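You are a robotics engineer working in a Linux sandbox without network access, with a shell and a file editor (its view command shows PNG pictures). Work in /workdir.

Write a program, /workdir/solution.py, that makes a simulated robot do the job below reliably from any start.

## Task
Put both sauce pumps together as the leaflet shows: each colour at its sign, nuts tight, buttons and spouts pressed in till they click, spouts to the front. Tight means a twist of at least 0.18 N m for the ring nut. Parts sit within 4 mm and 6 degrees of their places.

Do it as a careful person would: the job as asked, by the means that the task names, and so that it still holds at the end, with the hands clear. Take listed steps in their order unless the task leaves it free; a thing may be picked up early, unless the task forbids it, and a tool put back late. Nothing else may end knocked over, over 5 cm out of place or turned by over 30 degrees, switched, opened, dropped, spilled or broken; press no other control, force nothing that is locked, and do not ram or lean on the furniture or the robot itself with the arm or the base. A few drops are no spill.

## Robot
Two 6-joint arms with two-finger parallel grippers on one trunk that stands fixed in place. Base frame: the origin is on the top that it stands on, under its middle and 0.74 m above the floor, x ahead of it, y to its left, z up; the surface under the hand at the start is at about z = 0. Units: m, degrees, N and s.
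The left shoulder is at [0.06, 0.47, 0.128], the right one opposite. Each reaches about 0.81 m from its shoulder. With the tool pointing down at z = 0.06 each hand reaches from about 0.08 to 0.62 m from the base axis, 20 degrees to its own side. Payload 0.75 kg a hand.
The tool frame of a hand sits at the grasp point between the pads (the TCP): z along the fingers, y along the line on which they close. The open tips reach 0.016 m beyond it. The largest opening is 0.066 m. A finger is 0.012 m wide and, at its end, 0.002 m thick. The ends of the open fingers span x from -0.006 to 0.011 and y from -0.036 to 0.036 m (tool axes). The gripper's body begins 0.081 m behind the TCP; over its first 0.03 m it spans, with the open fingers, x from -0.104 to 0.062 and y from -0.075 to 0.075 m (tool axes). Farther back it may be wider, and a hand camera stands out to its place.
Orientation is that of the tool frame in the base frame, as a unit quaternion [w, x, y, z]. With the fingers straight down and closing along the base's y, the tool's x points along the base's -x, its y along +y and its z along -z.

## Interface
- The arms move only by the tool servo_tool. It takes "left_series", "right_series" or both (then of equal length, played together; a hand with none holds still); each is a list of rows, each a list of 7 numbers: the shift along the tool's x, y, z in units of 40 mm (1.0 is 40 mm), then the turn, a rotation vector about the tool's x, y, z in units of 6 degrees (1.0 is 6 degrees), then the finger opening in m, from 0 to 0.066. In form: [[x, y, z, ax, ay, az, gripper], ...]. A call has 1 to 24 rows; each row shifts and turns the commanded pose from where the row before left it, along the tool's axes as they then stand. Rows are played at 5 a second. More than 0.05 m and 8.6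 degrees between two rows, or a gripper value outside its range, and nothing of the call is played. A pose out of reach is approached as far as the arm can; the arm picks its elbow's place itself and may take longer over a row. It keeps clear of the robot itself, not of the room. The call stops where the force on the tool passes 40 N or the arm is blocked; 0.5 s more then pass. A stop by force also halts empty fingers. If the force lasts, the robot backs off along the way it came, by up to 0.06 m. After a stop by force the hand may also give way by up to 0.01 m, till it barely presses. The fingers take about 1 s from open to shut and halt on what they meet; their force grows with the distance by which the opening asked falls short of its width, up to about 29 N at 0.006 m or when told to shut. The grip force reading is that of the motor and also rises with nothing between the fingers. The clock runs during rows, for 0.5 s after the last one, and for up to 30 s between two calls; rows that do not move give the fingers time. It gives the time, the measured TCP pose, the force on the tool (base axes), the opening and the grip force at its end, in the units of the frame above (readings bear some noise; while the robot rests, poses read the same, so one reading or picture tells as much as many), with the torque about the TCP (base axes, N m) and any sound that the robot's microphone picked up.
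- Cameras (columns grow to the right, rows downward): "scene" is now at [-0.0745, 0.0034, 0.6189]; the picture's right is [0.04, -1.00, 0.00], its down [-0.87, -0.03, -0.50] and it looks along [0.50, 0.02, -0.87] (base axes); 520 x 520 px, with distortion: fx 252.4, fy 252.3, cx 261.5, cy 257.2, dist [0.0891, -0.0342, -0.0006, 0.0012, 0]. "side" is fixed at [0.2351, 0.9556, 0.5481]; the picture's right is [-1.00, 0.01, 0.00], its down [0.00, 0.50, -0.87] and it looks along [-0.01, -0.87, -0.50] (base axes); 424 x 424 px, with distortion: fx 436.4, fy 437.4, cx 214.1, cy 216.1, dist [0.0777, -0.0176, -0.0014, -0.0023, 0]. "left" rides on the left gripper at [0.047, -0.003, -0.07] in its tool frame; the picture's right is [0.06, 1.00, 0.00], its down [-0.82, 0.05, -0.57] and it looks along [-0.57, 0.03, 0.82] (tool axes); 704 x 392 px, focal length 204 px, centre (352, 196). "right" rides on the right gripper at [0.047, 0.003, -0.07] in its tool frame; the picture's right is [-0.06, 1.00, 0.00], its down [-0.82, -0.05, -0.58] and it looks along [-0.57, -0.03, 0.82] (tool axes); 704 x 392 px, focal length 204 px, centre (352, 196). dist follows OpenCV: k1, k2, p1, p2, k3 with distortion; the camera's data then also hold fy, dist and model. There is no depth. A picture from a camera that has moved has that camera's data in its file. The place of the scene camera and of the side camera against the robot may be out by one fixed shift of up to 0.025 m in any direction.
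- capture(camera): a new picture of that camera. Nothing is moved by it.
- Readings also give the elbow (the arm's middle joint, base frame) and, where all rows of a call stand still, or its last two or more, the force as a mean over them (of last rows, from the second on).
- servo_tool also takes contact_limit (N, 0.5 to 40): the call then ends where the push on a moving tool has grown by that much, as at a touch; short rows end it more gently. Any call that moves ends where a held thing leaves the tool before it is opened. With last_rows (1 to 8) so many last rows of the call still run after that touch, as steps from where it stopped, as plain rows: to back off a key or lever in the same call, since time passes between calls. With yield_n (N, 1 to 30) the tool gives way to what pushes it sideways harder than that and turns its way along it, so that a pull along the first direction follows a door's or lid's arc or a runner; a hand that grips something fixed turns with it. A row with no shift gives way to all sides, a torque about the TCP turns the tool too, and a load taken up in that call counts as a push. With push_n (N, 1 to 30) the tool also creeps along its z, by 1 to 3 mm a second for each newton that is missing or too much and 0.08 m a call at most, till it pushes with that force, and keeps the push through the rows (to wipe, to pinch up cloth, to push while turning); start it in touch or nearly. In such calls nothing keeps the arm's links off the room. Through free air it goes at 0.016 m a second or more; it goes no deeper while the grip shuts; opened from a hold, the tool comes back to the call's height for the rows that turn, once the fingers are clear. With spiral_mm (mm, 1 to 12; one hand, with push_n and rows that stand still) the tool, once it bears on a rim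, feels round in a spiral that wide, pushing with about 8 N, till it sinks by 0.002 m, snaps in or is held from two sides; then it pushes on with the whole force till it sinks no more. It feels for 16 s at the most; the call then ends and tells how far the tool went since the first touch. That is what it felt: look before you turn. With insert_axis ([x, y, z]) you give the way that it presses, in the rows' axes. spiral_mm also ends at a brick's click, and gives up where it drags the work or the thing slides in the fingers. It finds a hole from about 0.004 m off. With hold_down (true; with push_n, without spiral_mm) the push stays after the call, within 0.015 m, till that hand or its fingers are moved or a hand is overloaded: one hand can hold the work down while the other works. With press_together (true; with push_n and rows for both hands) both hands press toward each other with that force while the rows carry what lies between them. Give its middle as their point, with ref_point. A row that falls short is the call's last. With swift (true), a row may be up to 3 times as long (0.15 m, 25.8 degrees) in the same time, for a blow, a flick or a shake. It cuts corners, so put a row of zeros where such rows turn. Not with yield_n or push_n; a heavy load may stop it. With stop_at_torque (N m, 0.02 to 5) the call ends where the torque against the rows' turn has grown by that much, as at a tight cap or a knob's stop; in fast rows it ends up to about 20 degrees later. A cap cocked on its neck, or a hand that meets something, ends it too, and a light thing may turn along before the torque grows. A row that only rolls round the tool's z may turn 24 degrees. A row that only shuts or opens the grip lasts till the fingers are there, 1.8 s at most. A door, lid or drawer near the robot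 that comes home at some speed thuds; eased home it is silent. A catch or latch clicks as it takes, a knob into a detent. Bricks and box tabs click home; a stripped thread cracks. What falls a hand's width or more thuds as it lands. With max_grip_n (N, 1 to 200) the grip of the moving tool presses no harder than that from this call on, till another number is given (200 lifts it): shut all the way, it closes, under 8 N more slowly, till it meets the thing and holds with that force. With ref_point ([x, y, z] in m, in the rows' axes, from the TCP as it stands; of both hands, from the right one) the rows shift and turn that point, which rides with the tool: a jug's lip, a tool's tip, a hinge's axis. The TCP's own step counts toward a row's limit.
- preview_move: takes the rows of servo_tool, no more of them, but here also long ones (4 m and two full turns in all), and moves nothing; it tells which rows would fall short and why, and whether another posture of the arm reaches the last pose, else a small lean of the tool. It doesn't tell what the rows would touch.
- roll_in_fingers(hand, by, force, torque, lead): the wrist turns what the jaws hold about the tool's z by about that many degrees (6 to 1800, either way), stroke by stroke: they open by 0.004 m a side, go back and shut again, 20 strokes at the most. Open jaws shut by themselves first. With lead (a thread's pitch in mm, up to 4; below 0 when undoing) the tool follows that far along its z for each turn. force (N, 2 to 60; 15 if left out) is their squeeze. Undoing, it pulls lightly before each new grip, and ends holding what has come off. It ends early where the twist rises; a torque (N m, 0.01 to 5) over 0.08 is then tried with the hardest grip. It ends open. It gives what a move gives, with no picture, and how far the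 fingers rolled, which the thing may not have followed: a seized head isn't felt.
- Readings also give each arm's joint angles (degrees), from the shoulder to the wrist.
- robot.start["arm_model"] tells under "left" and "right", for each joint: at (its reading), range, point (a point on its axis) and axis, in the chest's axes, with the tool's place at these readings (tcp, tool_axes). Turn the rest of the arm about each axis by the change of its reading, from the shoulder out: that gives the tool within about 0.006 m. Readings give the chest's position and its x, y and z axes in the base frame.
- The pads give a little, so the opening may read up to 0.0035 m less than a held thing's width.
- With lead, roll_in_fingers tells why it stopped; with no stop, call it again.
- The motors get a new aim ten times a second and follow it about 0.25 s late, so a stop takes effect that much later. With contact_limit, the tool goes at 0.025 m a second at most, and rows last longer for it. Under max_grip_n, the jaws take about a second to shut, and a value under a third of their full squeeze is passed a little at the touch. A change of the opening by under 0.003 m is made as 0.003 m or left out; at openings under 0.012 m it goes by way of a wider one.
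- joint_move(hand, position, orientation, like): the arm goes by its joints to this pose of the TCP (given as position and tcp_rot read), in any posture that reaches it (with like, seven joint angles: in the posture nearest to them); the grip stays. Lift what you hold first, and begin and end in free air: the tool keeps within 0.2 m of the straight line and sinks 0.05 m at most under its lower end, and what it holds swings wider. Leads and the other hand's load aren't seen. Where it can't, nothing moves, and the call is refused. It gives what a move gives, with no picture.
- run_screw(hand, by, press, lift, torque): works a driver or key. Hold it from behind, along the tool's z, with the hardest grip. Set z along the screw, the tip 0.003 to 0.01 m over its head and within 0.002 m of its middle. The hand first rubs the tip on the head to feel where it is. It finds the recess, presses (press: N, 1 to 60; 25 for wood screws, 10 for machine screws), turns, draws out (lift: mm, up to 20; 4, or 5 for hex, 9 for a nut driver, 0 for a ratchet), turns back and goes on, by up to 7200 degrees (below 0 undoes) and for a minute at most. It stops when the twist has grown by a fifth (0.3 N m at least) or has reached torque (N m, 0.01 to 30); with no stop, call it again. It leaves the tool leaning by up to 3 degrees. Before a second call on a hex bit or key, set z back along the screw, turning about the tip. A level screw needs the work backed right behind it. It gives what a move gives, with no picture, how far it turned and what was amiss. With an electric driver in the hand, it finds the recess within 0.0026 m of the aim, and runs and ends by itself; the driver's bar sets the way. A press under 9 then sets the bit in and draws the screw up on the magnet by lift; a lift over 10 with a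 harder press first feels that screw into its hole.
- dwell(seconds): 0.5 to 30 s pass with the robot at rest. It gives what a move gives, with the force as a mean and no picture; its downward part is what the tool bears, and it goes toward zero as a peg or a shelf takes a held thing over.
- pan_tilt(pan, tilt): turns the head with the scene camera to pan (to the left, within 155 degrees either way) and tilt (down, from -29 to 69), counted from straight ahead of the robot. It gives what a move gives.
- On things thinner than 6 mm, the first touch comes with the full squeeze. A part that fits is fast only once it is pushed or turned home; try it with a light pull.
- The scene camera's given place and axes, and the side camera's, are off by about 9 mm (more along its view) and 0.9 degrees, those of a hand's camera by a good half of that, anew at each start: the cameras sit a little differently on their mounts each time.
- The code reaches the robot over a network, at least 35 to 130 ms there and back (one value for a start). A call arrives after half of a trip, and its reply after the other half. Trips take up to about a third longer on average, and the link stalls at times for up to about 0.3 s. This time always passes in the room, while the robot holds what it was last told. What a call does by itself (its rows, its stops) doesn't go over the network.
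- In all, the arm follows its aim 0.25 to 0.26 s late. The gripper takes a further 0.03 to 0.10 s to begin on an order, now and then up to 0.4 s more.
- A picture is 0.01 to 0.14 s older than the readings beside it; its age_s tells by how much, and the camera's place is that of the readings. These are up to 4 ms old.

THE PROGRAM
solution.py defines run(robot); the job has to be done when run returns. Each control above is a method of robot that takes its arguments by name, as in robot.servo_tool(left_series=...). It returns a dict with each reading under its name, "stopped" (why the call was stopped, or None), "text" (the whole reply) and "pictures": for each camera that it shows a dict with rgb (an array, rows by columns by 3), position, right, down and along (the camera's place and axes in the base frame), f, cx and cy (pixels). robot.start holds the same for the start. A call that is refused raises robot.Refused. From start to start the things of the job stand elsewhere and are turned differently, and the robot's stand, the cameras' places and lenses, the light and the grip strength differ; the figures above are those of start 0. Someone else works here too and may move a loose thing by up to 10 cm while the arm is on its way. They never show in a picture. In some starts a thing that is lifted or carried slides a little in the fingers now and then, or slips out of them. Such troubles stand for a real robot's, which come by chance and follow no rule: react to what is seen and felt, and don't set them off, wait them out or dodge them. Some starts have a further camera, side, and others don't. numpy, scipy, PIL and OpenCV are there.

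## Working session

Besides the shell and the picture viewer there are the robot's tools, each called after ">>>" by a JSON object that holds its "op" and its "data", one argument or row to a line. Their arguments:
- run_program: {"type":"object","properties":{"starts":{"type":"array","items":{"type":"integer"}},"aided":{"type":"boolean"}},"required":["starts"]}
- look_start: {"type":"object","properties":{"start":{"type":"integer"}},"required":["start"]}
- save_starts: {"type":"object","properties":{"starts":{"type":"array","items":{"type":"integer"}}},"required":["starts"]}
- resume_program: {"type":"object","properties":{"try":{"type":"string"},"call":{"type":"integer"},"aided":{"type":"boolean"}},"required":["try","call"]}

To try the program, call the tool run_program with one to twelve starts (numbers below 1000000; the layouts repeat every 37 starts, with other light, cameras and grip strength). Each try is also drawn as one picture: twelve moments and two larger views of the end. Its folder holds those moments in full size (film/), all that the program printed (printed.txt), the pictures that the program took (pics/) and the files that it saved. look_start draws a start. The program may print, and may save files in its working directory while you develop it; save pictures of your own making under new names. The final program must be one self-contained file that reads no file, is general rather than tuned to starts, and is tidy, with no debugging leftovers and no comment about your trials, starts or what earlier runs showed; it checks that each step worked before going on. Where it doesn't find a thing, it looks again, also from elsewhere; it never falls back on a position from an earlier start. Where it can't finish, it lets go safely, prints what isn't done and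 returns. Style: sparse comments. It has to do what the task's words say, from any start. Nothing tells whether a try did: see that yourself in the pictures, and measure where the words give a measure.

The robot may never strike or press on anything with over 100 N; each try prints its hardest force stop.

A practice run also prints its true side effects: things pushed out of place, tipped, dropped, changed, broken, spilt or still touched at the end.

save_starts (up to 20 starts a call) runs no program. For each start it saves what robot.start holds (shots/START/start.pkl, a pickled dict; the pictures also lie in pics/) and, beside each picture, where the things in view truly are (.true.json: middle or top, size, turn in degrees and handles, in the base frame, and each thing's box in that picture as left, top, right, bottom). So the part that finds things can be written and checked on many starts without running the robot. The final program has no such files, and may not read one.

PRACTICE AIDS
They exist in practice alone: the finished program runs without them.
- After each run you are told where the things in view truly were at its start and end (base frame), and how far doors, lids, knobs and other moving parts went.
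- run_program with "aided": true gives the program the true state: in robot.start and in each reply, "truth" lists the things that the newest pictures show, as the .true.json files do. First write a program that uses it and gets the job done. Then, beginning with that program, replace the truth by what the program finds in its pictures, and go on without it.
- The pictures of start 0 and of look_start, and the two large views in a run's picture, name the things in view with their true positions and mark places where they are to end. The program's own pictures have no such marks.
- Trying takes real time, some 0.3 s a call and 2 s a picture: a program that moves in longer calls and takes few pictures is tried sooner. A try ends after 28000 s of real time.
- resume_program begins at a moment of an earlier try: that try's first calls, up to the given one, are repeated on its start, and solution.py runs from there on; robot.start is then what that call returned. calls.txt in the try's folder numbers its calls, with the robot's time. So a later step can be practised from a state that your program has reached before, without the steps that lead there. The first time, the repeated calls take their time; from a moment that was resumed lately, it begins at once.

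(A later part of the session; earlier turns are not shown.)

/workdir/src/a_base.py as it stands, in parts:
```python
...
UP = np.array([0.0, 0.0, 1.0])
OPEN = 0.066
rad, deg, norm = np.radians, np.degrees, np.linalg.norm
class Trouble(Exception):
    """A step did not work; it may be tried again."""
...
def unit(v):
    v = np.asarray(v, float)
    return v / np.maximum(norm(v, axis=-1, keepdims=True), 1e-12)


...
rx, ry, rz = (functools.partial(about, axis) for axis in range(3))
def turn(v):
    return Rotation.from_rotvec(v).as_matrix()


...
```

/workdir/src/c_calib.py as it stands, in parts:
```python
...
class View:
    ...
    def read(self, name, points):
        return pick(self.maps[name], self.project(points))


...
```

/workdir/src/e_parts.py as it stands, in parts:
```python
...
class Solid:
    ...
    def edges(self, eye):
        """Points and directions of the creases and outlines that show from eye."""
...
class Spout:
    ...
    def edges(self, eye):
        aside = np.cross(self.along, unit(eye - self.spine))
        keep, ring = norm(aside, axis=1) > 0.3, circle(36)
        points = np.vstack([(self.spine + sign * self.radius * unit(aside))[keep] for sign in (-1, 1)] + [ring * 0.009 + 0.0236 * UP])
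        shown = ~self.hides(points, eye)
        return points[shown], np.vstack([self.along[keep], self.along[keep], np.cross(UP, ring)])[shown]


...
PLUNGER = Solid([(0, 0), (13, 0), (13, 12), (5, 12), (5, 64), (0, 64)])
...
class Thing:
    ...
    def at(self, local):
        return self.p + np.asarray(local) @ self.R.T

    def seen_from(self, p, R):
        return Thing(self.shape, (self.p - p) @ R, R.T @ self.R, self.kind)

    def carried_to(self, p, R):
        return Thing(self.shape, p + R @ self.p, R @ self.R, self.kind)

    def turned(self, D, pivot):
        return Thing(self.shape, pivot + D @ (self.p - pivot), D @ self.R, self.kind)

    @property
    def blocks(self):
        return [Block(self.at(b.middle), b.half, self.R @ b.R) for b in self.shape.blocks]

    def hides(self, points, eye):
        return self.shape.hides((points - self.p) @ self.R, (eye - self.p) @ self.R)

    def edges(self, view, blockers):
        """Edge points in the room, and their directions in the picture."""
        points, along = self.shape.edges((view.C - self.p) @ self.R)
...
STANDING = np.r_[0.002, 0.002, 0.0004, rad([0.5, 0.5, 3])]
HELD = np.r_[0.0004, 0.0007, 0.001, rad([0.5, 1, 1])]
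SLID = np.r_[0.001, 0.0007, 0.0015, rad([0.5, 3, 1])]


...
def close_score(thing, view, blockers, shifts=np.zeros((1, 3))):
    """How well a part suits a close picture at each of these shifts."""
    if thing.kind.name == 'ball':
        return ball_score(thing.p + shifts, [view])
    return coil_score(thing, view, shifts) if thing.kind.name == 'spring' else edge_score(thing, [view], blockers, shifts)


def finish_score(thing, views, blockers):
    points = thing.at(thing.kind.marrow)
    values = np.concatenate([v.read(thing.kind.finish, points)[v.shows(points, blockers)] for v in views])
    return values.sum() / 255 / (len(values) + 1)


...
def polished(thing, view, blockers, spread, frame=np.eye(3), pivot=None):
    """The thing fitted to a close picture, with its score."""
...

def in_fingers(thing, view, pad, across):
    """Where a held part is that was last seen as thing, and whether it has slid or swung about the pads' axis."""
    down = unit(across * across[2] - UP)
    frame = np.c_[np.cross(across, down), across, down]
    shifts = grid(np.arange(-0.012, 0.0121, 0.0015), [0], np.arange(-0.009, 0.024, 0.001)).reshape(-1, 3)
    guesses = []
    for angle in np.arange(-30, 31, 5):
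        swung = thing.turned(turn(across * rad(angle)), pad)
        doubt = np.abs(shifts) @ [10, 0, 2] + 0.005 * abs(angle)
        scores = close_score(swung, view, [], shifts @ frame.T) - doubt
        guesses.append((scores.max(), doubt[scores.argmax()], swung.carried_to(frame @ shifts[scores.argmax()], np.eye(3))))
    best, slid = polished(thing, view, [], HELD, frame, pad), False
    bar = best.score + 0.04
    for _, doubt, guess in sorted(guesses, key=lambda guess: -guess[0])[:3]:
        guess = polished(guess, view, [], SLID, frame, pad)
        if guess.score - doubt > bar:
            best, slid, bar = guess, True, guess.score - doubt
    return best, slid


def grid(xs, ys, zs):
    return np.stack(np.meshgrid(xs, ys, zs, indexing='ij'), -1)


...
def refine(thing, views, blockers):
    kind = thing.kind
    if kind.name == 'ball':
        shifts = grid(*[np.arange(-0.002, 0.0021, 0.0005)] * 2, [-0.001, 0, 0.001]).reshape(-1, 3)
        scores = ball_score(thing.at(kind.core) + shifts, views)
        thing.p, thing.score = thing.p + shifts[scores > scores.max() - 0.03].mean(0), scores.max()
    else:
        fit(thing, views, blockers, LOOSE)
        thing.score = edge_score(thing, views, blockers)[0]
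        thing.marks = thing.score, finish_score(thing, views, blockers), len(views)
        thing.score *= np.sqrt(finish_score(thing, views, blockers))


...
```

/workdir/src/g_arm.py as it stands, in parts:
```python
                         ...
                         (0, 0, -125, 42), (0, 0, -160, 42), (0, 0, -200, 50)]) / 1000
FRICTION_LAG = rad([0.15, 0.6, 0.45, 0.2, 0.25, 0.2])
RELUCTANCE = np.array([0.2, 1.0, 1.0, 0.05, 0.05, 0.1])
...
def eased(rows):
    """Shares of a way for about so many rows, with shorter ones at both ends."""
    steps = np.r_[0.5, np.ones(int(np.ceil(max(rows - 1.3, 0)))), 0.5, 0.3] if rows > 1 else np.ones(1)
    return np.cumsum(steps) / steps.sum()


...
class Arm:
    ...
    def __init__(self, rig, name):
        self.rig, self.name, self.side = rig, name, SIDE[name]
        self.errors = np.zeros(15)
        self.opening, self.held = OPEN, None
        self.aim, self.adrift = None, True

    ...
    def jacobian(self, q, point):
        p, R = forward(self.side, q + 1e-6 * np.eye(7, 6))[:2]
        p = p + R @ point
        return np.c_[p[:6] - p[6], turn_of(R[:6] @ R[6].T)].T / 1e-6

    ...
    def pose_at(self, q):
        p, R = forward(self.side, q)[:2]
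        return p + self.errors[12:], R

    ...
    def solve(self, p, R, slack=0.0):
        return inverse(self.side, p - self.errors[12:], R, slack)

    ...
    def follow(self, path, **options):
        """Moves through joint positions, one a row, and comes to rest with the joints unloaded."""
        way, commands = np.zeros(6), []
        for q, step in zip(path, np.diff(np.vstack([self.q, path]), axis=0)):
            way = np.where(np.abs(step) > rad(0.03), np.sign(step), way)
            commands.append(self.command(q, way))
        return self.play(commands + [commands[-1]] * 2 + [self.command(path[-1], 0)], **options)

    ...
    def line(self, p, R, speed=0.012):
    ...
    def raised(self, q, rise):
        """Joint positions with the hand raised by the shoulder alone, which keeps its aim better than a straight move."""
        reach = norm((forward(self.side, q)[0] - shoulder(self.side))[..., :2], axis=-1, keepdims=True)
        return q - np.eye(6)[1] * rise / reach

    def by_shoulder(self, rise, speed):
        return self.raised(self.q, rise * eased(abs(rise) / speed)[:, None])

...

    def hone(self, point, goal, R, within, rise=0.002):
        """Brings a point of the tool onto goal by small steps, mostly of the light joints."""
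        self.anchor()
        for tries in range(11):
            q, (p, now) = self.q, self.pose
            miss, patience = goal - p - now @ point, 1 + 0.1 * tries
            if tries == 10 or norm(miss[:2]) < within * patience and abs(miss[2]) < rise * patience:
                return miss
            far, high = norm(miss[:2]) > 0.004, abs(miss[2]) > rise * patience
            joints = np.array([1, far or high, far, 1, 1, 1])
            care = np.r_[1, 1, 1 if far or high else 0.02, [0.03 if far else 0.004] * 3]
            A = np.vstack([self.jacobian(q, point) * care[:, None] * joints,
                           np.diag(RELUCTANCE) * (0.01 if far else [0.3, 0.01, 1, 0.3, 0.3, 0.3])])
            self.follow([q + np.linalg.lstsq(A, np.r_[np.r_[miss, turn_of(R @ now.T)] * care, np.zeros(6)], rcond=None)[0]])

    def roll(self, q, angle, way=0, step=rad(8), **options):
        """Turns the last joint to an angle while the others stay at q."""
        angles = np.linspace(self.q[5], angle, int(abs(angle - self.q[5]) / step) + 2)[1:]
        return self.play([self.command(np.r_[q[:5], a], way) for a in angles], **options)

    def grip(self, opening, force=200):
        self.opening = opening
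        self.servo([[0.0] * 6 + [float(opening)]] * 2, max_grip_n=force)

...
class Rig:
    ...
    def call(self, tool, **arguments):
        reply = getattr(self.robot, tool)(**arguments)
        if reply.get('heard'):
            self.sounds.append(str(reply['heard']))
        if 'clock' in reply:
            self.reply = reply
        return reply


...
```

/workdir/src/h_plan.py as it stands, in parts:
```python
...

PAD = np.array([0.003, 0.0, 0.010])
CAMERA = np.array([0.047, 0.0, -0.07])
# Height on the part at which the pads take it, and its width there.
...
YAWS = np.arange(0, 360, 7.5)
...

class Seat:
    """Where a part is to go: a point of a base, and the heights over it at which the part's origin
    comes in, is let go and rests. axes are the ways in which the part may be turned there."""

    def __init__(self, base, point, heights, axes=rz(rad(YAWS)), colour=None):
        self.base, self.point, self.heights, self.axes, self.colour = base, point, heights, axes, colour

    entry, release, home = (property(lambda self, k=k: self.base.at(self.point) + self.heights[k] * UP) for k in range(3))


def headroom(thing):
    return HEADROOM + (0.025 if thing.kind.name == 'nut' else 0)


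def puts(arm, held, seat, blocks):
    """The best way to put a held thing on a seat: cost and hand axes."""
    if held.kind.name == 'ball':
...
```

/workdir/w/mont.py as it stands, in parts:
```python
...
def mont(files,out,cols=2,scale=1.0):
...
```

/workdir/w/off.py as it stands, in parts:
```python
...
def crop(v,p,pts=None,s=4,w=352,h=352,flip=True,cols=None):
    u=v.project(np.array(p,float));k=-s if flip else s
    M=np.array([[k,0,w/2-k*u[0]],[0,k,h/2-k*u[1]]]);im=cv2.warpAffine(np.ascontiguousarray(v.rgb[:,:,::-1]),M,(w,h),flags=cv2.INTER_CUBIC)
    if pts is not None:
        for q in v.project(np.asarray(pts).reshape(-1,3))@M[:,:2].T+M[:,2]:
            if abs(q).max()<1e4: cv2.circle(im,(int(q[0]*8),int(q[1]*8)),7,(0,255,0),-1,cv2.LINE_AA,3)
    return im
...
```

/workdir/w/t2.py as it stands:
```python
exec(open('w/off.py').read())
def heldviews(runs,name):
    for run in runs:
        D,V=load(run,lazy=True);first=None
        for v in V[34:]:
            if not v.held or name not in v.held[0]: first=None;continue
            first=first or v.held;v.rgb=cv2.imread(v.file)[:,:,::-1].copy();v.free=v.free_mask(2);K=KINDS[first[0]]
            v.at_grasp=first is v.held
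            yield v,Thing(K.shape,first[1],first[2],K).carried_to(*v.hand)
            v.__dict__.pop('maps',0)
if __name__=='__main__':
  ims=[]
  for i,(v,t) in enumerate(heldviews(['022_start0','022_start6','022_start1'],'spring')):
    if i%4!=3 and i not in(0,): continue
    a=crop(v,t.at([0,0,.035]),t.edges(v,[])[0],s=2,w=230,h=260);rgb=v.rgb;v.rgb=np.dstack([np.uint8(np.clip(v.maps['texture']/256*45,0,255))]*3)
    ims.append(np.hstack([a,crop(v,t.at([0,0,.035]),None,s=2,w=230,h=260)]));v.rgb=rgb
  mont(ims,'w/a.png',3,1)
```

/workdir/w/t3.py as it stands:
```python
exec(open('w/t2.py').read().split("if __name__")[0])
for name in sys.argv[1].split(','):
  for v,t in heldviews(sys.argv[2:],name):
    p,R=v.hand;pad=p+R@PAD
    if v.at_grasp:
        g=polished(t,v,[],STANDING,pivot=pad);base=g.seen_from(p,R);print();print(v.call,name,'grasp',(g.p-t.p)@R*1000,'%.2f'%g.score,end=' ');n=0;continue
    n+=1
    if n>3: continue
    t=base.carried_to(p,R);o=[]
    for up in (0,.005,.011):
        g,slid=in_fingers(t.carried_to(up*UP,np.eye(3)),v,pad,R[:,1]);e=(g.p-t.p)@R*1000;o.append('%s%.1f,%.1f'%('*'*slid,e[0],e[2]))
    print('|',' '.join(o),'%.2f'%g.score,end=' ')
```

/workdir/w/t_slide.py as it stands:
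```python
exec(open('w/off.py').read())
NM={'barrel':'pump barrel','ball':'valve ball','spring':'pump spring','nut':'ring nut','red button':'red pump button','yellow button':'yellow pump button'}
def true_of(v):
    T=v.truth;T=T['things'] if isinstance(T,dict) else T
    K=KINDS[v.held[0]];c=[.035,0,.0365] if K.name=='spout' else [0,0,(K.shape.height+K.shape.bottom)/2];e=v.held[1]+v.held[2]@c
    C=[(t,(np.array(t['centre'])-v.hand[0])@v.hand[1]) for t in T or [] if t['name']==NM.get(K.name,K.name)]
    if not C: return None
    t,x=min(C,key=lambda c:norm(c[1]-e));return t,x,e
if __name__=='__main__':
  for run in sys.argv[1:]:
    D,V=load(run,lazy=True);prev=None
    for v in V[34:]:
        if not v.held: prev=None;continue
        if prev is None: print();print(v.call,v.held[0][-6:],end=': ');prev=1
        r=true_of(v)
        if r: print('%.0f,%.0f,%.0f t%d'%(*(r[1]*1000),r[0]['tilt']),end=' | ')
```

```bash
cd /workdir && export OMP_NUM_THREADS=1 && python3 - <<'X'
import re
s=open('src/e_parts.py').read()
a=s.index('def in_fingers');b=s.index('def grid(')
s=s[:a]+'''def in_fingers(thing, view, pad, across, rise=0.001):
    """Where a held part is now that sat in the fingers as thing: it may have slid down or swung about the pads."""
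    down = unit(across * across[2] - UP)
    frame = np.c_[np.cross(across, down), across, down]
    shifts = grid([-0.001, 0, 0.001], [0], np.arange(-rise, 0.024, 0.001)).reshape(-1, 3)
    guesses = []
    for angle in np.arange(-36, 37, 3):
        swung = thing.turned(turn(across * rad(angle)), pad)
        doubt = np.abs(shifts) @ [15, 0, 2] + 0.004 * abs(angle)
        scores = close_score(swung, view, [], shifts @ frame.T) - doubt
        guesses.append((scores.max(), doubt[scores.argmax()], swung.carried_to(frame @ shifts[scores.argmax()], np.eye(3))))
    best = polished(thing, view, [], HELD, frame, pad)
    bar = best.score + 0.02
    for _, doubt, guess in sorted(guesses, key=lambda guess: -guess[0])[:3]:
        guess = polished(guess, view, [], HELD, frame, pad)
        if guess.score - doubt > bar:
            best, bar = guess, guess.score - doubt
    return best


'''+s[b:]
s=s.replace("SLID = np.r_[0.001, 0.0007, 0.0015, rad([0.5, 3, 1])]\n","")
s=s.replace("HELD = np.r_[0.0004, 0.0007, 0.001, rad([0.5, 1, 1])]","HELD = np.r_[0.0003, 0.0007, 0.0007, rad([0.5, 1, 1])]")
open('src/e_parts.py','w').write(s)
t=open('w/t3.py').read()
t=t.replace("g,slid=in_fingers(","g=in_fingers(").replace("'%s%.1f,%.1f'%('*'*slid,e[0],e[2])","'%.1f,%.1f'%(e[0],e[2])")
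open('w/t3.py','w').write(t)
X
python3 w/t3.py barrel,spring,plunger,nut,button,spout 022_start0 022_start6 022_start1; echo; python3 w/t_slide.py 022_start0 | cut -c1-150
```

```text
81 barrel grasp [-0.01  0.73 -0.  ] 0.51 | -0.3,-0.0 -0.3,-0.0 -0.3,-0.0 0.51 | -0.7,0.9 -0.7,0.9 -0.8,1.8 0.40 | -0.4,2.2 -0.4,2.2 -0.4,2.2 0.43 
103 barrel grasp [ 0.1  -0.36 -0.2 ] 0.51 | -0.1,-0.0 0.3,3.4 0.3,3.4 0.50 | 0.1,-0.4 0.1,-0.4 0.1,-0.4 0.48 | 0.1,-0.4 0.1,-0.4 0.1,-0.4 0.48 
81 barrel grasp [-0.38 -0.08 -0.08] 0.46 | 2.6,10.7 2.6,10.7 2.7,10.7 0.47 | 4.2,11.8 4.2,11.8 4.2,11.8 0.50 | 3.8,11.9 3.8,11.9 3.8,11.9 0.51 
105 barrel grasp [-0.    0.09 -0.1 ] 0.46 | 0.1,0.2 0.1,0.4 0.1,0.4 0.47 | 0.3,-0.3 3.4,2.8 3.5,3.3 0.45 | 0.2,0.2 7.5,2.8 0.1,0.5 0.38 
81 barrel grasp [ 0.26  0.2  -0.29] 0.48 | 0.1,-0.3 0.1,-0.3 0.1,-0.3 0.48 | -0.1,2.4 -0.1,2.4 -0.1,2.4 0.42 | -0.1,2.3 -0.1,2.3 -0.1,2.3 0.39 
104 barrel grasp [-0.53 -0.5  -0.12] 0.47 | 0.1,0.6 0.0,1.1 0.0,1.1 0.50 | 0.2,0.3 0.1,0.5 0.2,0.5 0.49 | 0.2,-0.1 0.1,0.3 0.1,0.3 0.51 
166 spring grasp [0.67 0.49 0.13] 0.44 | 0.1,-0.2 0.4,-1.2 0.4,-1.1 0.55 | -3.1,-2.6 -2.0,-3.8 -1.3,-4.6 0.53 | -3.2,-2.6 -3.5,-2.6 -2.7,-3.5 0.54 
190 spring grasp [-0.31 -1.26 -0.02] 0.53 | -0.0,-0.1 -0.0,-0.1 -0.0,-0.1 0.60 | -0.1,-0.3 -0.0,-1.0 -0.0,-1.0 0.46 | -0.0,-0.1 0.0,-1.0 0.0,-1.0 0.36 
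160 spring grasp [-0.51  0.92  0.09] 0.62 | -0.0,-0.1 -0.1,-0.9 -0.1,-0.9 0.65 | -0.0,-0.0 -1.7,-0.7 -1.5,-0.9 0.58 | -0.0,-0.1 -0.1,-0.9 -0.1,-0.9 0.55 
184 spring grasp [-0.44 -0.26 -0.15] 0.62 | -0.0,-0.4 0.0,-1.0 0.0,-1.0 0.62 | -0.0,-0.1 2.5,-1.0 2.2,-0.9 0.45 | 1.8,-0.0 1.6,-0.7 2.2,-1.0 0.49 
163 spring grasp [ 0.13  0.94 -0.17] 0.60 | -0.2,-1.3 0.6,-2.4 0.6,-2.4 0.66 | -0.3,-1.5 -0.5,-4.4 -0.4,-3.0 0.45 | 1.8,-1.6 2.7,-3.6 3.0,-4.4 0.43 
188 spring grasp [1.06 0.58 0.01] 0.55 | -0.1,-0.2 -0.0,-0.9 0.0,-0.9 0.65 | 3.6,-1.2 3.1,-0.2 1.3,-0.0 0.37 | -0.0,-0.2 0.0,-1.0 0.0,-0.9 0.37 
211 plunger grasp [-0.74  0.05 -0.08] 0.39 | -0.1,0.0 -0.3,0.9 -0.3,0.9 0.39 | -0.1,2.7 -0.1,2.7 -0.4,4.0 0.35 | 0.1,0.1 -0.4,2.0 -0.4,2.0 0.40 
240 plunger grasp [-0.37  0.18 -0.02] 0.40 | 0.1,0.1 -0.4,2.9 -0.4,2.9 0.41 | -0.3,-0.0 -1.0,1.9 -1.0,2.0 0.31 | 0.1,-0.1 -0.7,4.1 -0.7,4.1 0.40 
206 plunger grasp [-0.15  0.68 -0.08] 0.43 | 0.2,-0.3 0.5,-1.0 0.5,-1.0 0.43 | 0.1,1.1 -0.1,-2.1 1.2,-4.5 0.38 | -9.0,0.5 -8.4,-0.7 -4.3,-7.5 0.35 
210 plunger grasp [-0.05  1.14 -0.02] 0.44 | -0.3,0.7 -0.5,2.2 -0.5,2.2 0.47 | -0.4,0.4 -0.7,2.1 -0.7,2.1 0.35 | -0.2,0.5 0.0,-1.8 0.1,-1.8 0.32 
236 plunger grasp [-0.6  -0.21  0.01] 0.43 | -0.3,-0.3 0.6,-5.0 0.6,-5.0 0.40 | 0.2,0.2 -1.5,3.0 -1.6,3.0 0.37 | 0.4,0.0 0.2,1.2 0.2,1.2 0.41 
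275 nut grasp [0.22 0.62 0.16] 0.39 | -0.5,2.1 -0.5,2.1 -0.5,2.0 0.51 | -2.1,3.8 -1.8,3.2 -1.4,3.1 0.48 | -0.7,2.1 -0.7,2.1 -0.7,2.1 0.50 
295 nut grasp [ 0.18 -0.14 -0.07] 0.32 | 0.4,1.3 0.3,1.8 0.3,1.8 0.45 | 0.1,3.3 0.1,3.3 0.1,3.3 0.52 | 0.4,4.8 0.4,4.8 0.4,4.8 0.51 
259 nut grasp [ 0.2  -0.98  0.61] 0.49 | -0.2,0.4 -0.6,0.9 -0.6,0.9 0.53 | -1.1,0.5 -1.1,0.5 -1.0,0.7 0.46 | -0.8,0.3 -0.8,0.3 -0.8,0.3 0.46 
283 nut grasp [0.27 0.86 0.02] 0.28 | -0.6,3.5 -0.6,3.5 -0.6,3.5 0.48 | 0.6,3.1 0.6,3.1 0.6,3.1 0.52 | 1.1,3.5 1.1,3.5 1.1,3.5 0.52 
484 button grasp [-1.01 -0.18  0.01] 0.43 | -0.8,0.7 -0.5,0.1 -0.2,-0.1 0.47 | -0.8,0.1 -0.5,-0.1 -1.2,0.7 0.46 | -0.7,0.0 -0.5,-0.2 1.0,-0.8 0.45 
508 button grasp [0.2  0.75 0.25] 0.47 | 0.1,0.6 0.1,0.6 0.1,0.5 0.45 | 0.4,1.8 0.4,1.8 0.4,1.8 0.45 | 0.5,0.9 0.1,1.6 0.1,1.6 0.45 
506 button grasp [-0.86  1.23 -0.05] 0.42 | -0.0,0.2 -0.3,-0.2 1.0,-0.9 0.47 | 0.1,0.2 0.1,0.2 0.1,0.2 0.43 | -0.1,-0.1 -0.1,-0.1 -0.1,-0.1 0.45 
537 spout grasp [ 1.13 -0.5   0.19] 0.45 | 0.8,7.1 0.9,7.3 -2.2,11.6 0.44 | -0.1,-0.3 4.1,-3.9 3.4,-4.0 0.40 | -0.1,-0.3 5.3,-4.6 2.7,-2.0 0.40 
569 spout grasp [ 0.11  0.27 -0.09] 0.42 | -0.1,-0.2 -0.0,4.0 0.2,-4.2 0.41 | -0.1,-0.2 0.1,-4.6 1.2,-6.5 0.50 | -0.0,-0.1 0.4,-4.5 -0.0,-0.1 0.42 

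81 barrel: 5,-2,46 t0 | 5,-2,46 t0 | 6,-3,46 t2 | 7,-3,46 t3 | 7,-3,47 t1 | 6,-3,47 t1 | 
103 barrel: -2,0,44 t0 | -2,-1,43 t1 | -1,3,48 t4 | -1,3,47 t2 | 1,3,47 t3 | 
127 ball: -1,-3,11 t1 | -1,-3,11 t1 | -1,2,15 t10 | -1,2,14 t7 | 
147 ball: 1,1,12 t11 | 1,0,11 t11 | 3,-3,12 t11 | 3,-3,12 t12 | 
166 spring: -1,-2,15 t3 | -1,-1,16 t3 | -1,2,15 t2 | -1,1,15 t3 | -1,2,14 t3 | 
190 spring: -2,-4,16 t0 | -1,-3,15 t0 | -2,4,18 t1 | -2,4,18 t2 | -2,4,19 t4 | 
211 lunger: -3,1,20 t1 | -2,0,21 t1 | -1,-4,22 t2 | -2,-4,22 t2 | -2,-3,23 t2 | -2,-4,23 t3 | -2,-4,22 t5 | 
240 lunger: 2,-2,23 t2 | 3,-2,23 t2 | 4,-3,22 t3 | 4,-3,23 t1 | 4,-3,22 t2 | 3,-3,22 t2 | 3,-3,23 t3 | 
275 nut: 0,3,11 t0 | -0,3,11 t0 | -1,-0,15 t15 | -1,-0,13 t3 | -1,-0,13 t3 | 
295 nut: 4,-3,13 t0 | 5,-3,13 t0 | 2,-2,13 t15 | 3,-3,15 t1 | 3,-3,15 t1 | 
484 button: -1,3,9 t1 | -1,3,8 t1 | -1,3,12 t11 | -1,4,11 t2 | -2,4,11 t2 | 
508 button: 2,-3,12 t0 | 3,-3,12 t1 | 1,-0,12 t8 | 1,1,11 t0 | 1,1,11 t1 | 1,1,11 t0 | 1,0,11 t1 | 
537 spout: -27,1,8 t1 | -27,1,9 t1 | -29,4,8 t3 | -29,4,8 t2 | -30,3,8 t2 | -29,3,8 t2 | -30,4,6 t2 | 
569 spout: -33,2,10 t1 | -34,2,10 t1 | -40,4,13 t1 | -40,4,13 t2 | -40,5,13 t3 | -41,4,13 t3 | -39,5,13 t2 | -40,5,13 t3 | -40,6,15 t7 | 
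```

```bash
cd /workdir && export OMP_NUM_THREADS=1 && cat > w/t4.py <<'X'
exec(open('w/t2.py').read().split("if __name__")[0])
for name in sys.argv[1].split(','):
  for v,t in heldviews(sys.argv[2:],name):
    p,R=v.hand;pad=p+R@PAD;across=R[:,1]
    if v.at_grasp:
        g=polished(t,v,[],STANDING,pivot=pad);base=g.seen_from(p,R);print();print(v.call,name,end=' ');n=0;continue
    n+=1
    if n>3: continue
    t=base.carried_to(p,R);down=unit(across*across[2]-UP);frame=np.c_[np.cross(across,down),across,down]
    s0=polished(t,v,[],HELD,frame,pad).score
    s1=[polished(t.carried_to(-d*down,np.eye(3)),v,[],HELD,frame,pad).score for d in (.005,.011)]
    sl=max((polished(t.carried_to(d*down,np.eye(3)),v,[],HELD,frame,pad).score,d) for d in np.arange(.004,.024,.002))
    sw=max((polished(t.turned(turn(across*rad(a)),pad).carried_to(d*down,np.eye(3)),v,[],HELD,frame,pad).score,a) for a in (-15,-9,-6,-4,4,6,9,15) for d in (0,.003))
    print('| %d up %+d %+d sl %+d@%d sw %+d@%d'%(s0*100,(s1[0]-s0)*100,(s1[1]-s0)*100,(sl[0]-s0)*100,sl[1]*1000,(sw[0]-s0)*100,sw[1]),end=' ')
X
python3 w/t4.py barrel,spring,plunger,nut,button,spout 022_start0 022_start6 022_start1
```

```text
81 barrel | 50 up -14 -29 sl -6@4 sw -1@-4 | 34 up -10 -21 sl -3@4 sw +0@4 | 36 up -14 -19 sl -1@4 sw +0@4 
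103 barrel | 46 up -14 -18 sl -1@4 sw +0@-4 | 47 up -11 -16 sl -7@4 sw -4@-4 | 47 up -13 -16 sl -3@4 sw -1@4 
81 barrel | 23 up -2 +0 sl +23@10 sw +5@4 | 23 up +0 -2 sl +26@14 sw +6@4 | 25 up -1 -4 sl +25@12 sw +4@4 
105 barrel | 46 up -10 -20 sl -6@4 sw -7@4 | 39 up -13 -16 sl -4@4 sw +2@4 | 37 up -14 -17 sl -6@10 sw +4@6 
81 barrel | 47 up -10 -22 sl -2@4 sw -3@4 | 35 up -11 -23 sl -7@4 sw +0@4 | 34 up -12 -20 sl -7@4 sw -1@4 
104 barrel | 48 up -13 -19 sl +1@4 sw +0@-4 | 48 up -14 -18 sl -2@4 sw -1@4 | 49 up -13 -17 sl -1@4 sw -1@6 
166 spring | 53 up -10 -18 sl -15@4 sw +3@-4 | 24 up -10 -10 sl -6@4 sw +20@-6 | 31 up -13 -19 sl -10@4 sw +15@-6 
190 spring | 59 up -15 -30 sl -13@4 sw -5@-4 | 43 up -6 -22 sl -13@4 sw -2@-4 | 35 up -5 -16 sl -4@6 sw +0@4 
160 spring | 65 up -11 -39 sl -9@4 sw -3@-4 | 56 up -17 -31 sl -11@4 sw +0@-4 | 54 up -18 -28 sl -10@4 sw -1@4 
184 spring | 61 up -18 -28 sl -12@4 sw -7@4 | 42 up -7 -14 sl -7@12 sw +4@4 | 45 up -15 -20 sl -7@6 sw +3@4 
163 spring | 60 up -13 -33 sl -10@4 sw -5@4 | 38 up +6 -14 sl -15@4 sw -2@-4 | 28 up +7 -5 sl +4@6 sw +7@4 
188 spring | 64 up -15 -29 sl -12@4 sw -7@-4 | 33 up -8 -15 sl -8@4 sw +8@6 | 36 up -15 -14 sl -7@4 sw +0@4 
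211 plunger | 38 up -9 -18 sl +0@4 sw -7@4 | 29 up -9 -13 sl +1@4 sw +0@4 | 38 up -10 -22 sl -3@4 sw -5@4 
240 plunger | 39 up -10 -21 sl +0@4 sw -12@-4 | 31 up -11 -13 sl -1@4 sw -3@-4 | 35 up -4 -18 sl +1@4 sw -4@-4 
206 plunger | 43 up -8 -22 sl -9@4 sw -5@4 | 34 up -3 -16 sl -8@4 sw +0@-4 | 9 up +10 +15 sl +4@4 sw +26@-9 
210 plunger | 46 up -16 -24 sl -9@4 sw -8@-4 | 33 up -15 -22 sl -7@4 sw -2@-4 | 32 up -9 -18 sl -5@10 sw -2@4 
236 plunger | 40 up +0 -12 sl -6@4 sw -7@-4 | 33 up -10 -14 sl +0@4 sw +1@-4 | 39 up -11 -15 sl -3@6 sw -1@4 
275 nut | 45 up -21 -24 sl +2@4 sw +0@-4 | 37 up -27 -32 sl +6@4 sw +5@-4 | 45 up -17 -23 sl -1@4 sw +3@-4 
295 nut | 44 up -18 -27 sl -15@4 sw -11@4 | 32 up -24 -29 sl +13@4 sw +8@4 | 28 up -9 -14 sl +23@4 sw +4@4 
259 nut | 52 up -33 -42 sl -33@8 sw -4@4 | 28 up -14 -24 sl -20@6 sw +2@4 | 36 up -17 -29 sl -15@22 sw +2@4 
283 nut | 28 up -12 -18 sl +18@4 sw +11@4 | 35 up -28 -29 sl +16@4 sw +14@4 | 15 up -2 -5 sl +36@4 sw +19@4 
484 button | 40 up -36 -33 sl -10@4 sw +6@-4 | 41 up -37 -39 sl -27@4 sw +2@-4 | 41 up -39 -39 sl -14@4 sw +3@-4 
508 button | 44 up -36 -31 sl -29@4 sw -8@-9 | 41 up -36 -35 sl +0@4 sw -7@-4 | 45 up -38 -36 sl -9@4 sw -9@-4 
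506 button | 44 up -44 -26 sl -28@14 sw +1@-4 | 42 up -43 -42 sl -33@10 sw -5@-4 | 45 up -40 -37 sl -30@14 sw -5@-4 
537 spout | 38 up -21 -27 sl +9@14 sw +6@6 | 36 up -10 -20 sl -2@20 sw -1@-4 | 35 up -5 -19 sl +0@18 sw +0@4 
569 spout | 39 up -13 -18 sl +0@4 sw +2@6 | 40 up +2 -12 sl -10@4 sw +1@-4 | 41 up -2 -18 sl -6@16 sw +1@-6 
```

```bash
cd /workdir && export OMP_NUM_THREADS=1 && cat > w/t5.py <<'X'
exec(open('w/t2.py').read().split("if __name__")[0])
ims=[]
for name,run,calls in (('spring','022_start0',(166,)),('plunger','022_start6',(206,)),('nut','022_start6',(283,)),('spout','022_start0',(537,))):
  for v,t in heldviews([run],name):
    p,R=v.hand;pad=p+R@PAD;across=R[:,1]
    if v.at_grasp: g=polished(t,v,[],STANDING,pivot=pad);base=g.seen_from(p,R);on=v.call in calls;n=0
    n+=1
    if not on or n>4: continue
    t=base.carried_to(p,R);ims.append(crop(v,t.at(t.kind.core if name!='spout' else [0.02,0,.04]),t.edges(v,[])[0],s=2,w=330,h=300))
mont(ims,'w/a.png',4,1)
X
python3 w/t5.py
```

```text
(no output)
```

View /workdir/w/a.png

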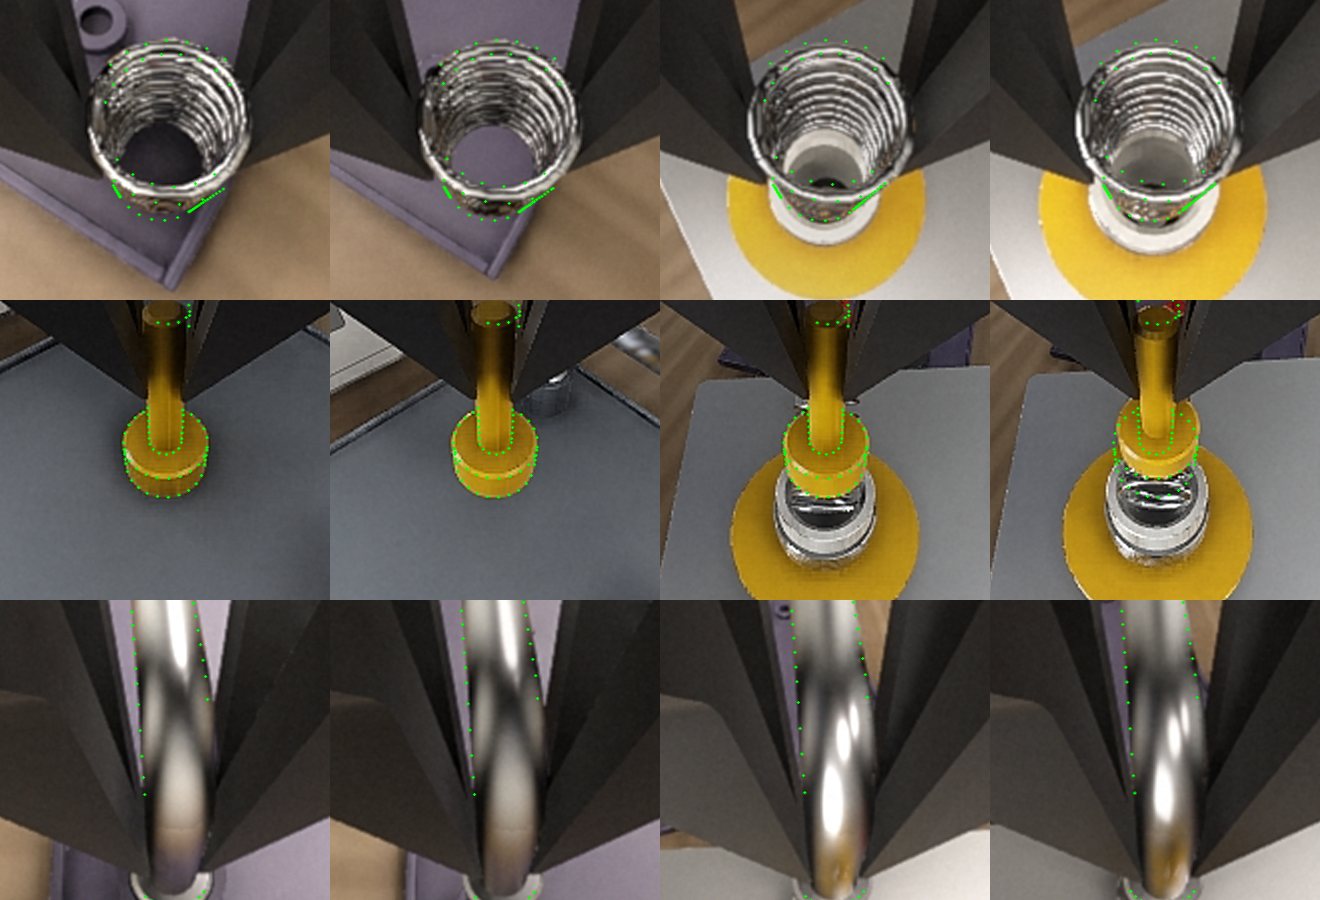

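```bash
cd /workdir
python3 - <<'X'
s=open('src/e_parts.py').read()
s=s.replace("""    guesses = []
    for angle in np.arange(-36, 37, 3):""","""    guesses, per_metre, per_degree = [], *{'spring': (3, 0.012), 'spout': (8, 0.008)}.get(thing.kind.name, (2, 0.004))
    for angle in np.arange(-36, 37, 3):""")
s=s.replace("doubt = np.abs(shifts) @ [15, 0, 2] + 0.004 * abs(angle)","doubt = np.abs(shifts) @ [15, 0, per_metre] + per_degree * abs(angle)")
s=s.replace("HELD = np.r_[0.0003, 0.0007, 0.0007, rad([0.5, 1, 1])]","HELD = np.r_[0.0005, 0.0007, 0.0007, rad([0.5, 1, 1.5])]")
s=s.replace("        thing.marks = thing.score, finish_score(thing, views, blockers), len(views)\n","")
open('src/e_parts.py','w').write(s)

s=open('src/g_arm.py').read()
s=s.replace("""        self.opening, self.held = OPEN, None
""","""        self.opening, self.held, self.grasped = OPEN, None, None
""")
a=s.index("    def by_shoulder(");b=s.index("    def hone(")
s=s[:a]+'''    def steered(self, q, point, goal):
        """Joint positions near q that put a point of the tool at goal, with the elbow and the turntable left as they are."""
        q, joints = q.copy(), [1, 3, 4]
        for _ in range(3):
            p, R = self.pose_at(q)
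            q[joints] += np.linalg.solve(self.jacobian(q, point)[:3, joints], goal - p - R @ point)
        return q

    def steer(self, point, goal, speed=0.003):
        """A short straight move of a point of the tool."""
        q, start = self.q, self.at(point)
        return self.follow([self.steered(q, point, start + share * (goal - start)) for share in eased(norm(goal - start) / speed)])

    def lift(self, rise):
        p, R = self.pose
        try:
            path = self.line(p + rise * UP, R)
        except Trouble:
            path = self.raised(self.q, rise * eased(rise / 0.012)[:, None])
        self.follow(path)

'''+s[b:]
a=s.index("    def roll(");b=s.index("    def grip(")
s=s[:a]+'''    def roll(self, angle, pivot, sink=0.0, step=rad(8), **options):
        """Turns the last joint to an angle while the pads stay on an upright axis through pivot."""
        q, shares = self.q, np.linspace(0, 1, int(abs(angle - self.q[5]) / step) + 2)[1:]
        return self.follow([self.steered(np.r_[q[:5], q[5] + (angle - q[5]) * s], PAD, pivot - sink * s * UP) for s in shares], **options)

'''+s[b:]
s=s.replace('''    @property
    def width(self):''','''    def at(self, point):
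        p, R = self.pose
        return p + R @ point

    @property
    def width(self):''')
s=s.replace("""        reply = getattr(self.robot, tool)(**arguments)
""","""        try:
            reply = getattr(self.robot, tool)(**arguments)
        except self.robot.Refused as refusal:
            raise Trouble(f'{tool} was refused: {refusal}') from None
""")
s=s.replace("FRICTION_LAG =","PAD = np.array([0.0035, 0.0, 0.010])\nFRICTION_LAG =",1)
open('src/g_arm.py','w').write(s)

s=open('src/h_plan.py').read()
s=s.replace("PAD = np.array([0.003, 0.0, 0.010])\n","")
a=s.index("class Seat:");b=s.index("def headroom")
s=s[:a]+'''class Seat:
    """Where a part is to go: a point of a base, and the heights over it at which the part's origin comes in,
    is let go and rests. axes are the ways in which it may be turned there; rod is a plunger that it goes onto."""

    def __init__(self, base, point, heights, axes=rz(rad(YAWS)), colour=None, rod=None):
        self.base, self.point, self.heights, self.axes, self.colour, self.rod = base, point, heights, axes, colour, rod

    @property
    def entry(self):
        middle = self.base.at(self.point)
        return np.r_[(self.rod.at(PLUNGER.height * UP) if self.rod else middle)[:2], middle[2] + self.heights[0]]

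    release, home = (property(lambda self, k=k: self.base.at(self.point) + self.heights[k] * UP) for k in (1, 2))


'''+s[b:]
open('src/h_plan.py','w').write(s)
X
grep -n "Seat(" src/*.py | head; cat w/t_plan.py
```

```text
src/i_job.py:298:            return Seat(stand, point + Stand.TO_SOCKET, HEIGHTS[sort], (stand.R @ rz(-np.pi / 2))[None], colour)
src/i_job.py:300:            return Seat(self.pumps[colour]['plunger'], ROD * UP, HEIGHTS[sort], colour=colour)
src/i_job.py:301:        return Seat(stand, point, HEIGHTS[sort], colour=colour)
src/i_job.py:307:            return [Seat(room.stand, neck + Stand.TO_SOCKET, (SOCKET_TOP, 0.002, -0.004))
src/i_job.py:317:            spots.append(Seat(Thing(None, point, np.eye(3)), 0 * UP, [room.floor_at(point)] * 3))
exec(open('/workdir/w/t_find.py').read().split("def test")[0])
def fake_room(s):
    T=truth0(s);rm=Room.__new__(Room);ts=[t for t in T if t['name']=='sauce stand'][0]
    rm.stand=Thing(Stand(),np.r_[ts['centre'][:2],.1257],rz(rad(ts['yaw'])));rm.floor=0;rm.trays=[];rm.fitted=[];rm.loose=[]
    rm.fixed=[Block([0,0,-1.002],[2,2,1]),Block([0,-2.6,0],[2,2,2]),post(0,0,.06,.04),post(-.02,0,.045,.7),*(post(*shoulder(side)[:2], *size) for side in (1, -1) for size in ((0.115, 0.04), (0.075, 0.16)))]
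    for t in T:
        for k,n in NM.items():
            if n==t['name']:
                K=KINDS[k];R=np.eye(3)
                if k=='spout': R=rz(rad(t['yaw']-90));p=np.array(t['centre'])-R@[.035,0,.0365]
                else:
                    if t['tilt']>45 and k!='ball': R=rz(rad(t['yaw']))@ry(rad(t['tilt']))
                    p=np.array(t['centre'])-R@[0,0,(K.shape.height+K.shape.bottom)/2]
                rm.loose.append(Thing(K.shape,p,R,K))
    rm.holders=[post(*t.p[:2], 0.012, 0.03) for t in rm.loose if t.kind.name == 'spout'];return rm
if __name__=='__main__':
  arms=[Arm(None,n) for n in SIDE]
  for s in map(int,sys.argv[1].split(',')):
    rm=fake_room(s)
    for t in rm.loose:
        t0=time.time();o=[]
        for a in arms:
            W=takes(a,t,rm.blocks(t));o.append(' '.join('%d:%.1f'%(w[1],w[0]) for w in sorted(W,key=lambda w:w[0])[:5]))
        print(s,t.kind.name,t.p,o,'%.1fs'%(time.time()-t0))
```

```bash
cd /workdir && cut -c1-150 runs/022_start0/dbg.txt | grep -v "in hand" | sed -n '/STEP spout/,$p' | head -80; grep -A22 "^.*tighten" runs/022_start5/dbg.txt | cut -c1-130 | grep -v EXTRA | head -50
```

```text
[528] STEP spout yellow 1.6 [1.9, 1.6, 0.6, 1.0]
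[528] take right spout tilt 8 [ 0.36 -0.36  0.01] 
[531]   relocate [-2.99 -0.35 -0.  ] score 0.33
[536]   miss [-0.38 -0.11 -1.16] width 9.6
[543]   stand moved [-0.36 -0.2  -0.36] score 0.43
[545]   hone [ 0.13 -0.25  2.29] lean 0.6
[548]   sunk [0.63 1.16 1.04] [-2.8 -9.5 -2.4]
[548]   BLOCKED
[550]   hone [ 0.25  0.07 -1.34] lean 1.6
[553]   sunk [ 0.26 -2.24 -7.57] [-3.5 -8.6 -8.3]
[554]   EXTRA {'heard': 'snap'}
[554]   down [ 1.3  -0.6   7.17] [ 5.4  8.4 13.3]
[555]   press 0.006 124.96233963132019 [ 1.7  2.5 17. ]
[559]   stand moved [ 0.11 -0.06 -0.29] score 0.49
[559]   seated spout [0.43 0.43 0.43 0.43 0.44 0.44 0.44]
[559]    T spout [246. -88. 162.] yaw -9.0 tilt 0
[559] STEP spout red 0.6 [0.6]
[559] take left spout tilt 0 [0.35 0.24 0.01] 
[563]   relocate [ 4.2  -0.22  0.03] score 0.37
[568]   miss [-0.63  0.1   1.16] width 9.6
[574]   stand moved [-0.74  0.79  0.  ] score 0.40
[575]   hone [ 0.03 -0.53  0.56] lean 0.3
[578]   sunk [-0.48 -0.59  3.86] [-2.2 17.7 -4. ]
[578]   BLOCKED
[579]   hone [ 0.36 -0.08  0.45] lean 0.3
[582]   sunk [-1.02 -0.23  4.22] [-3.6 20.8 -4.6]
[582]   BLOCKED
[584]   hone [ 0.03 -0.09 -1.2 ] lean 0.8
[587]   sunk [ 0.4   2.51 -5.23] [ -3.3  21.  -10.5]
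[588]   down [ 0.25  2.19 12.18] [ 1.2 -7.2 13. ]
[589]   press 0.006 129.9525753113008 [-1.3  4.2  8.2]
[590]   press 0.01 129.82403020029747 [-1.5  9.4  8.7]
[591]   press 0.014 129.7355063565163 [-1.  10.3 10.9]
[592]   press 0.018000000000000002 129.58390948851076 [-1.4 13.9 12.3]
[593]   press 0.022 125.29546683603432 [-2.9 20.1  7.9]
[594]   press 0.026000000000000002 124.80679115069037 [ 1.6 -3.6 22.9]
[595]   press 0.03 123.20110077713869 [-1.   9.2 19.6]
[596]   EXTRA {'heard': 'snap'}
[596]   press 0.034 122.1920066609218 [-3.1 22.8 16.8]
[600]   stand moved [0.43 0.46 0.48] score 0.36
[600]   seated spout [0.47 0.48 0.48 0.48 0.49 0.49 0.49]
[600]    T spout [127. -67. 162.] yaw -10.0 tilt 0
[600]    T spout [246. -88. 162.] yaw -9.0 tilt 0
[600] STATE 600
[602] DONE 1530.4 ['thud', 'thud', 'snap', 'snap', 'snap', 'snap']
[390] tighten red right [-0.43 -0.41 -1.66] [58.17 38.86 43.01  1.22 98.31 -0.95] [-150.  150.]
[395]   stroke 299 [ 3.26  2.58 32.6 ] [ 0.35 -0.33  0.04] width 51.1
[402]   stroke 599 [ 3.5   3.81 23.73] [-0.19  0.17  0.01] width 51.3
[409]   stroke 898 [ 3.45  3.46 22.31] [-0.12  0.16  0.06] width 50.8
[415]   STOP servo_tool stopped in row 18 (right hand): the torque grew by the amount asked; the commanded pose is now the measure
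[415]   stroke 1131 [ 2.22  3.35 19.6 ] [-0.28  0.17 -0.23] width 50.9
[417]     cinch 82.4 0.25
[418]     cinch 83.0 0.31
[419]     cinch 84.3 0.37
[420]     cinch 85.6 0.54
[425]   stand moved [ 1.15  1.   -0.03] score 0.56
[425]   tight [0.52 0.54 0.55 0.56 0.56 0.54 0.51]
[425]    T ring nut [220. -29. 152.] yaw -84.0 tilt 0
[425]    T ring nut [339. -13. 143.] yaw -38.0 tilt 0
[427]   stand moved [-0.37  1.13  0.45] score 0.53
[428] tighten yellow right [ 0.25 -0.12 -0.68] [70.3  22.56 70.41 -0.1  87.15  0.12] [-150.  150.]
[433]   stroke 300 [ 1.23 -0.97 28.45] [-0.33  0.26  0.05] width 50.8
[440]   stroke 600 [ 1.15 -0.73 25.32] [ 0.19 -0.02  0.07] width 50.8
[447]   stroke 900 [ 1.46 -1.49 21.92] [-0.37  0.3   0.01] width 50.8
[453]   STOP servo_tool stopped in row 15 (right hand): the torque grew by the amount asked; the commanded pose is now the measure
[453]   stroke 1125 [ 2.15 -0.99 21.21] [-0.3  -0.01 -0.29] width 50.9
[455]     cinch 73.9 0.13
[456]     cinch 74.6 0.34
[457]     cinch 76.1 0.46
[458]     cinch 77.2 0.56
[463]   stand moved [ 0.43 -0.5  -0.03] score 0.52
[463]   tight [0.54 0.56 0.57 0.57 0.56 0.54 0.5 ]
[463]    T ring nut [220. -29. 143.] yaw -109.0 tilt 0
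[463]    T ring nut [339. -13. 143.] yaw -38.0 tilt 0
[463] STATE 463
[463] STEP button red 0.7 [0.7, 0.2]
[463] take left red button tilt 15 [0.31 0.19 0.01] 
[466]   relocate [-0.3  -0.4   0.02] score 0.49
[472]   miss [-0.83 -0.76  1.16] width 36.2
[475]   in hand [-0.46  0.94  0.36] [-0.23 -0.22  0.12] score [0.46 0.46 0.32 0.33 0.33] width 36.2
[477]   in hand [ 1.08 -0.13  1.19] [-0.15  0.34  0.08] score [0.43 0.43 0.4  0.3  0.31] width 36.2
[477]   stand moved [-1.25 -2.01 -0.01] score 0.28
```

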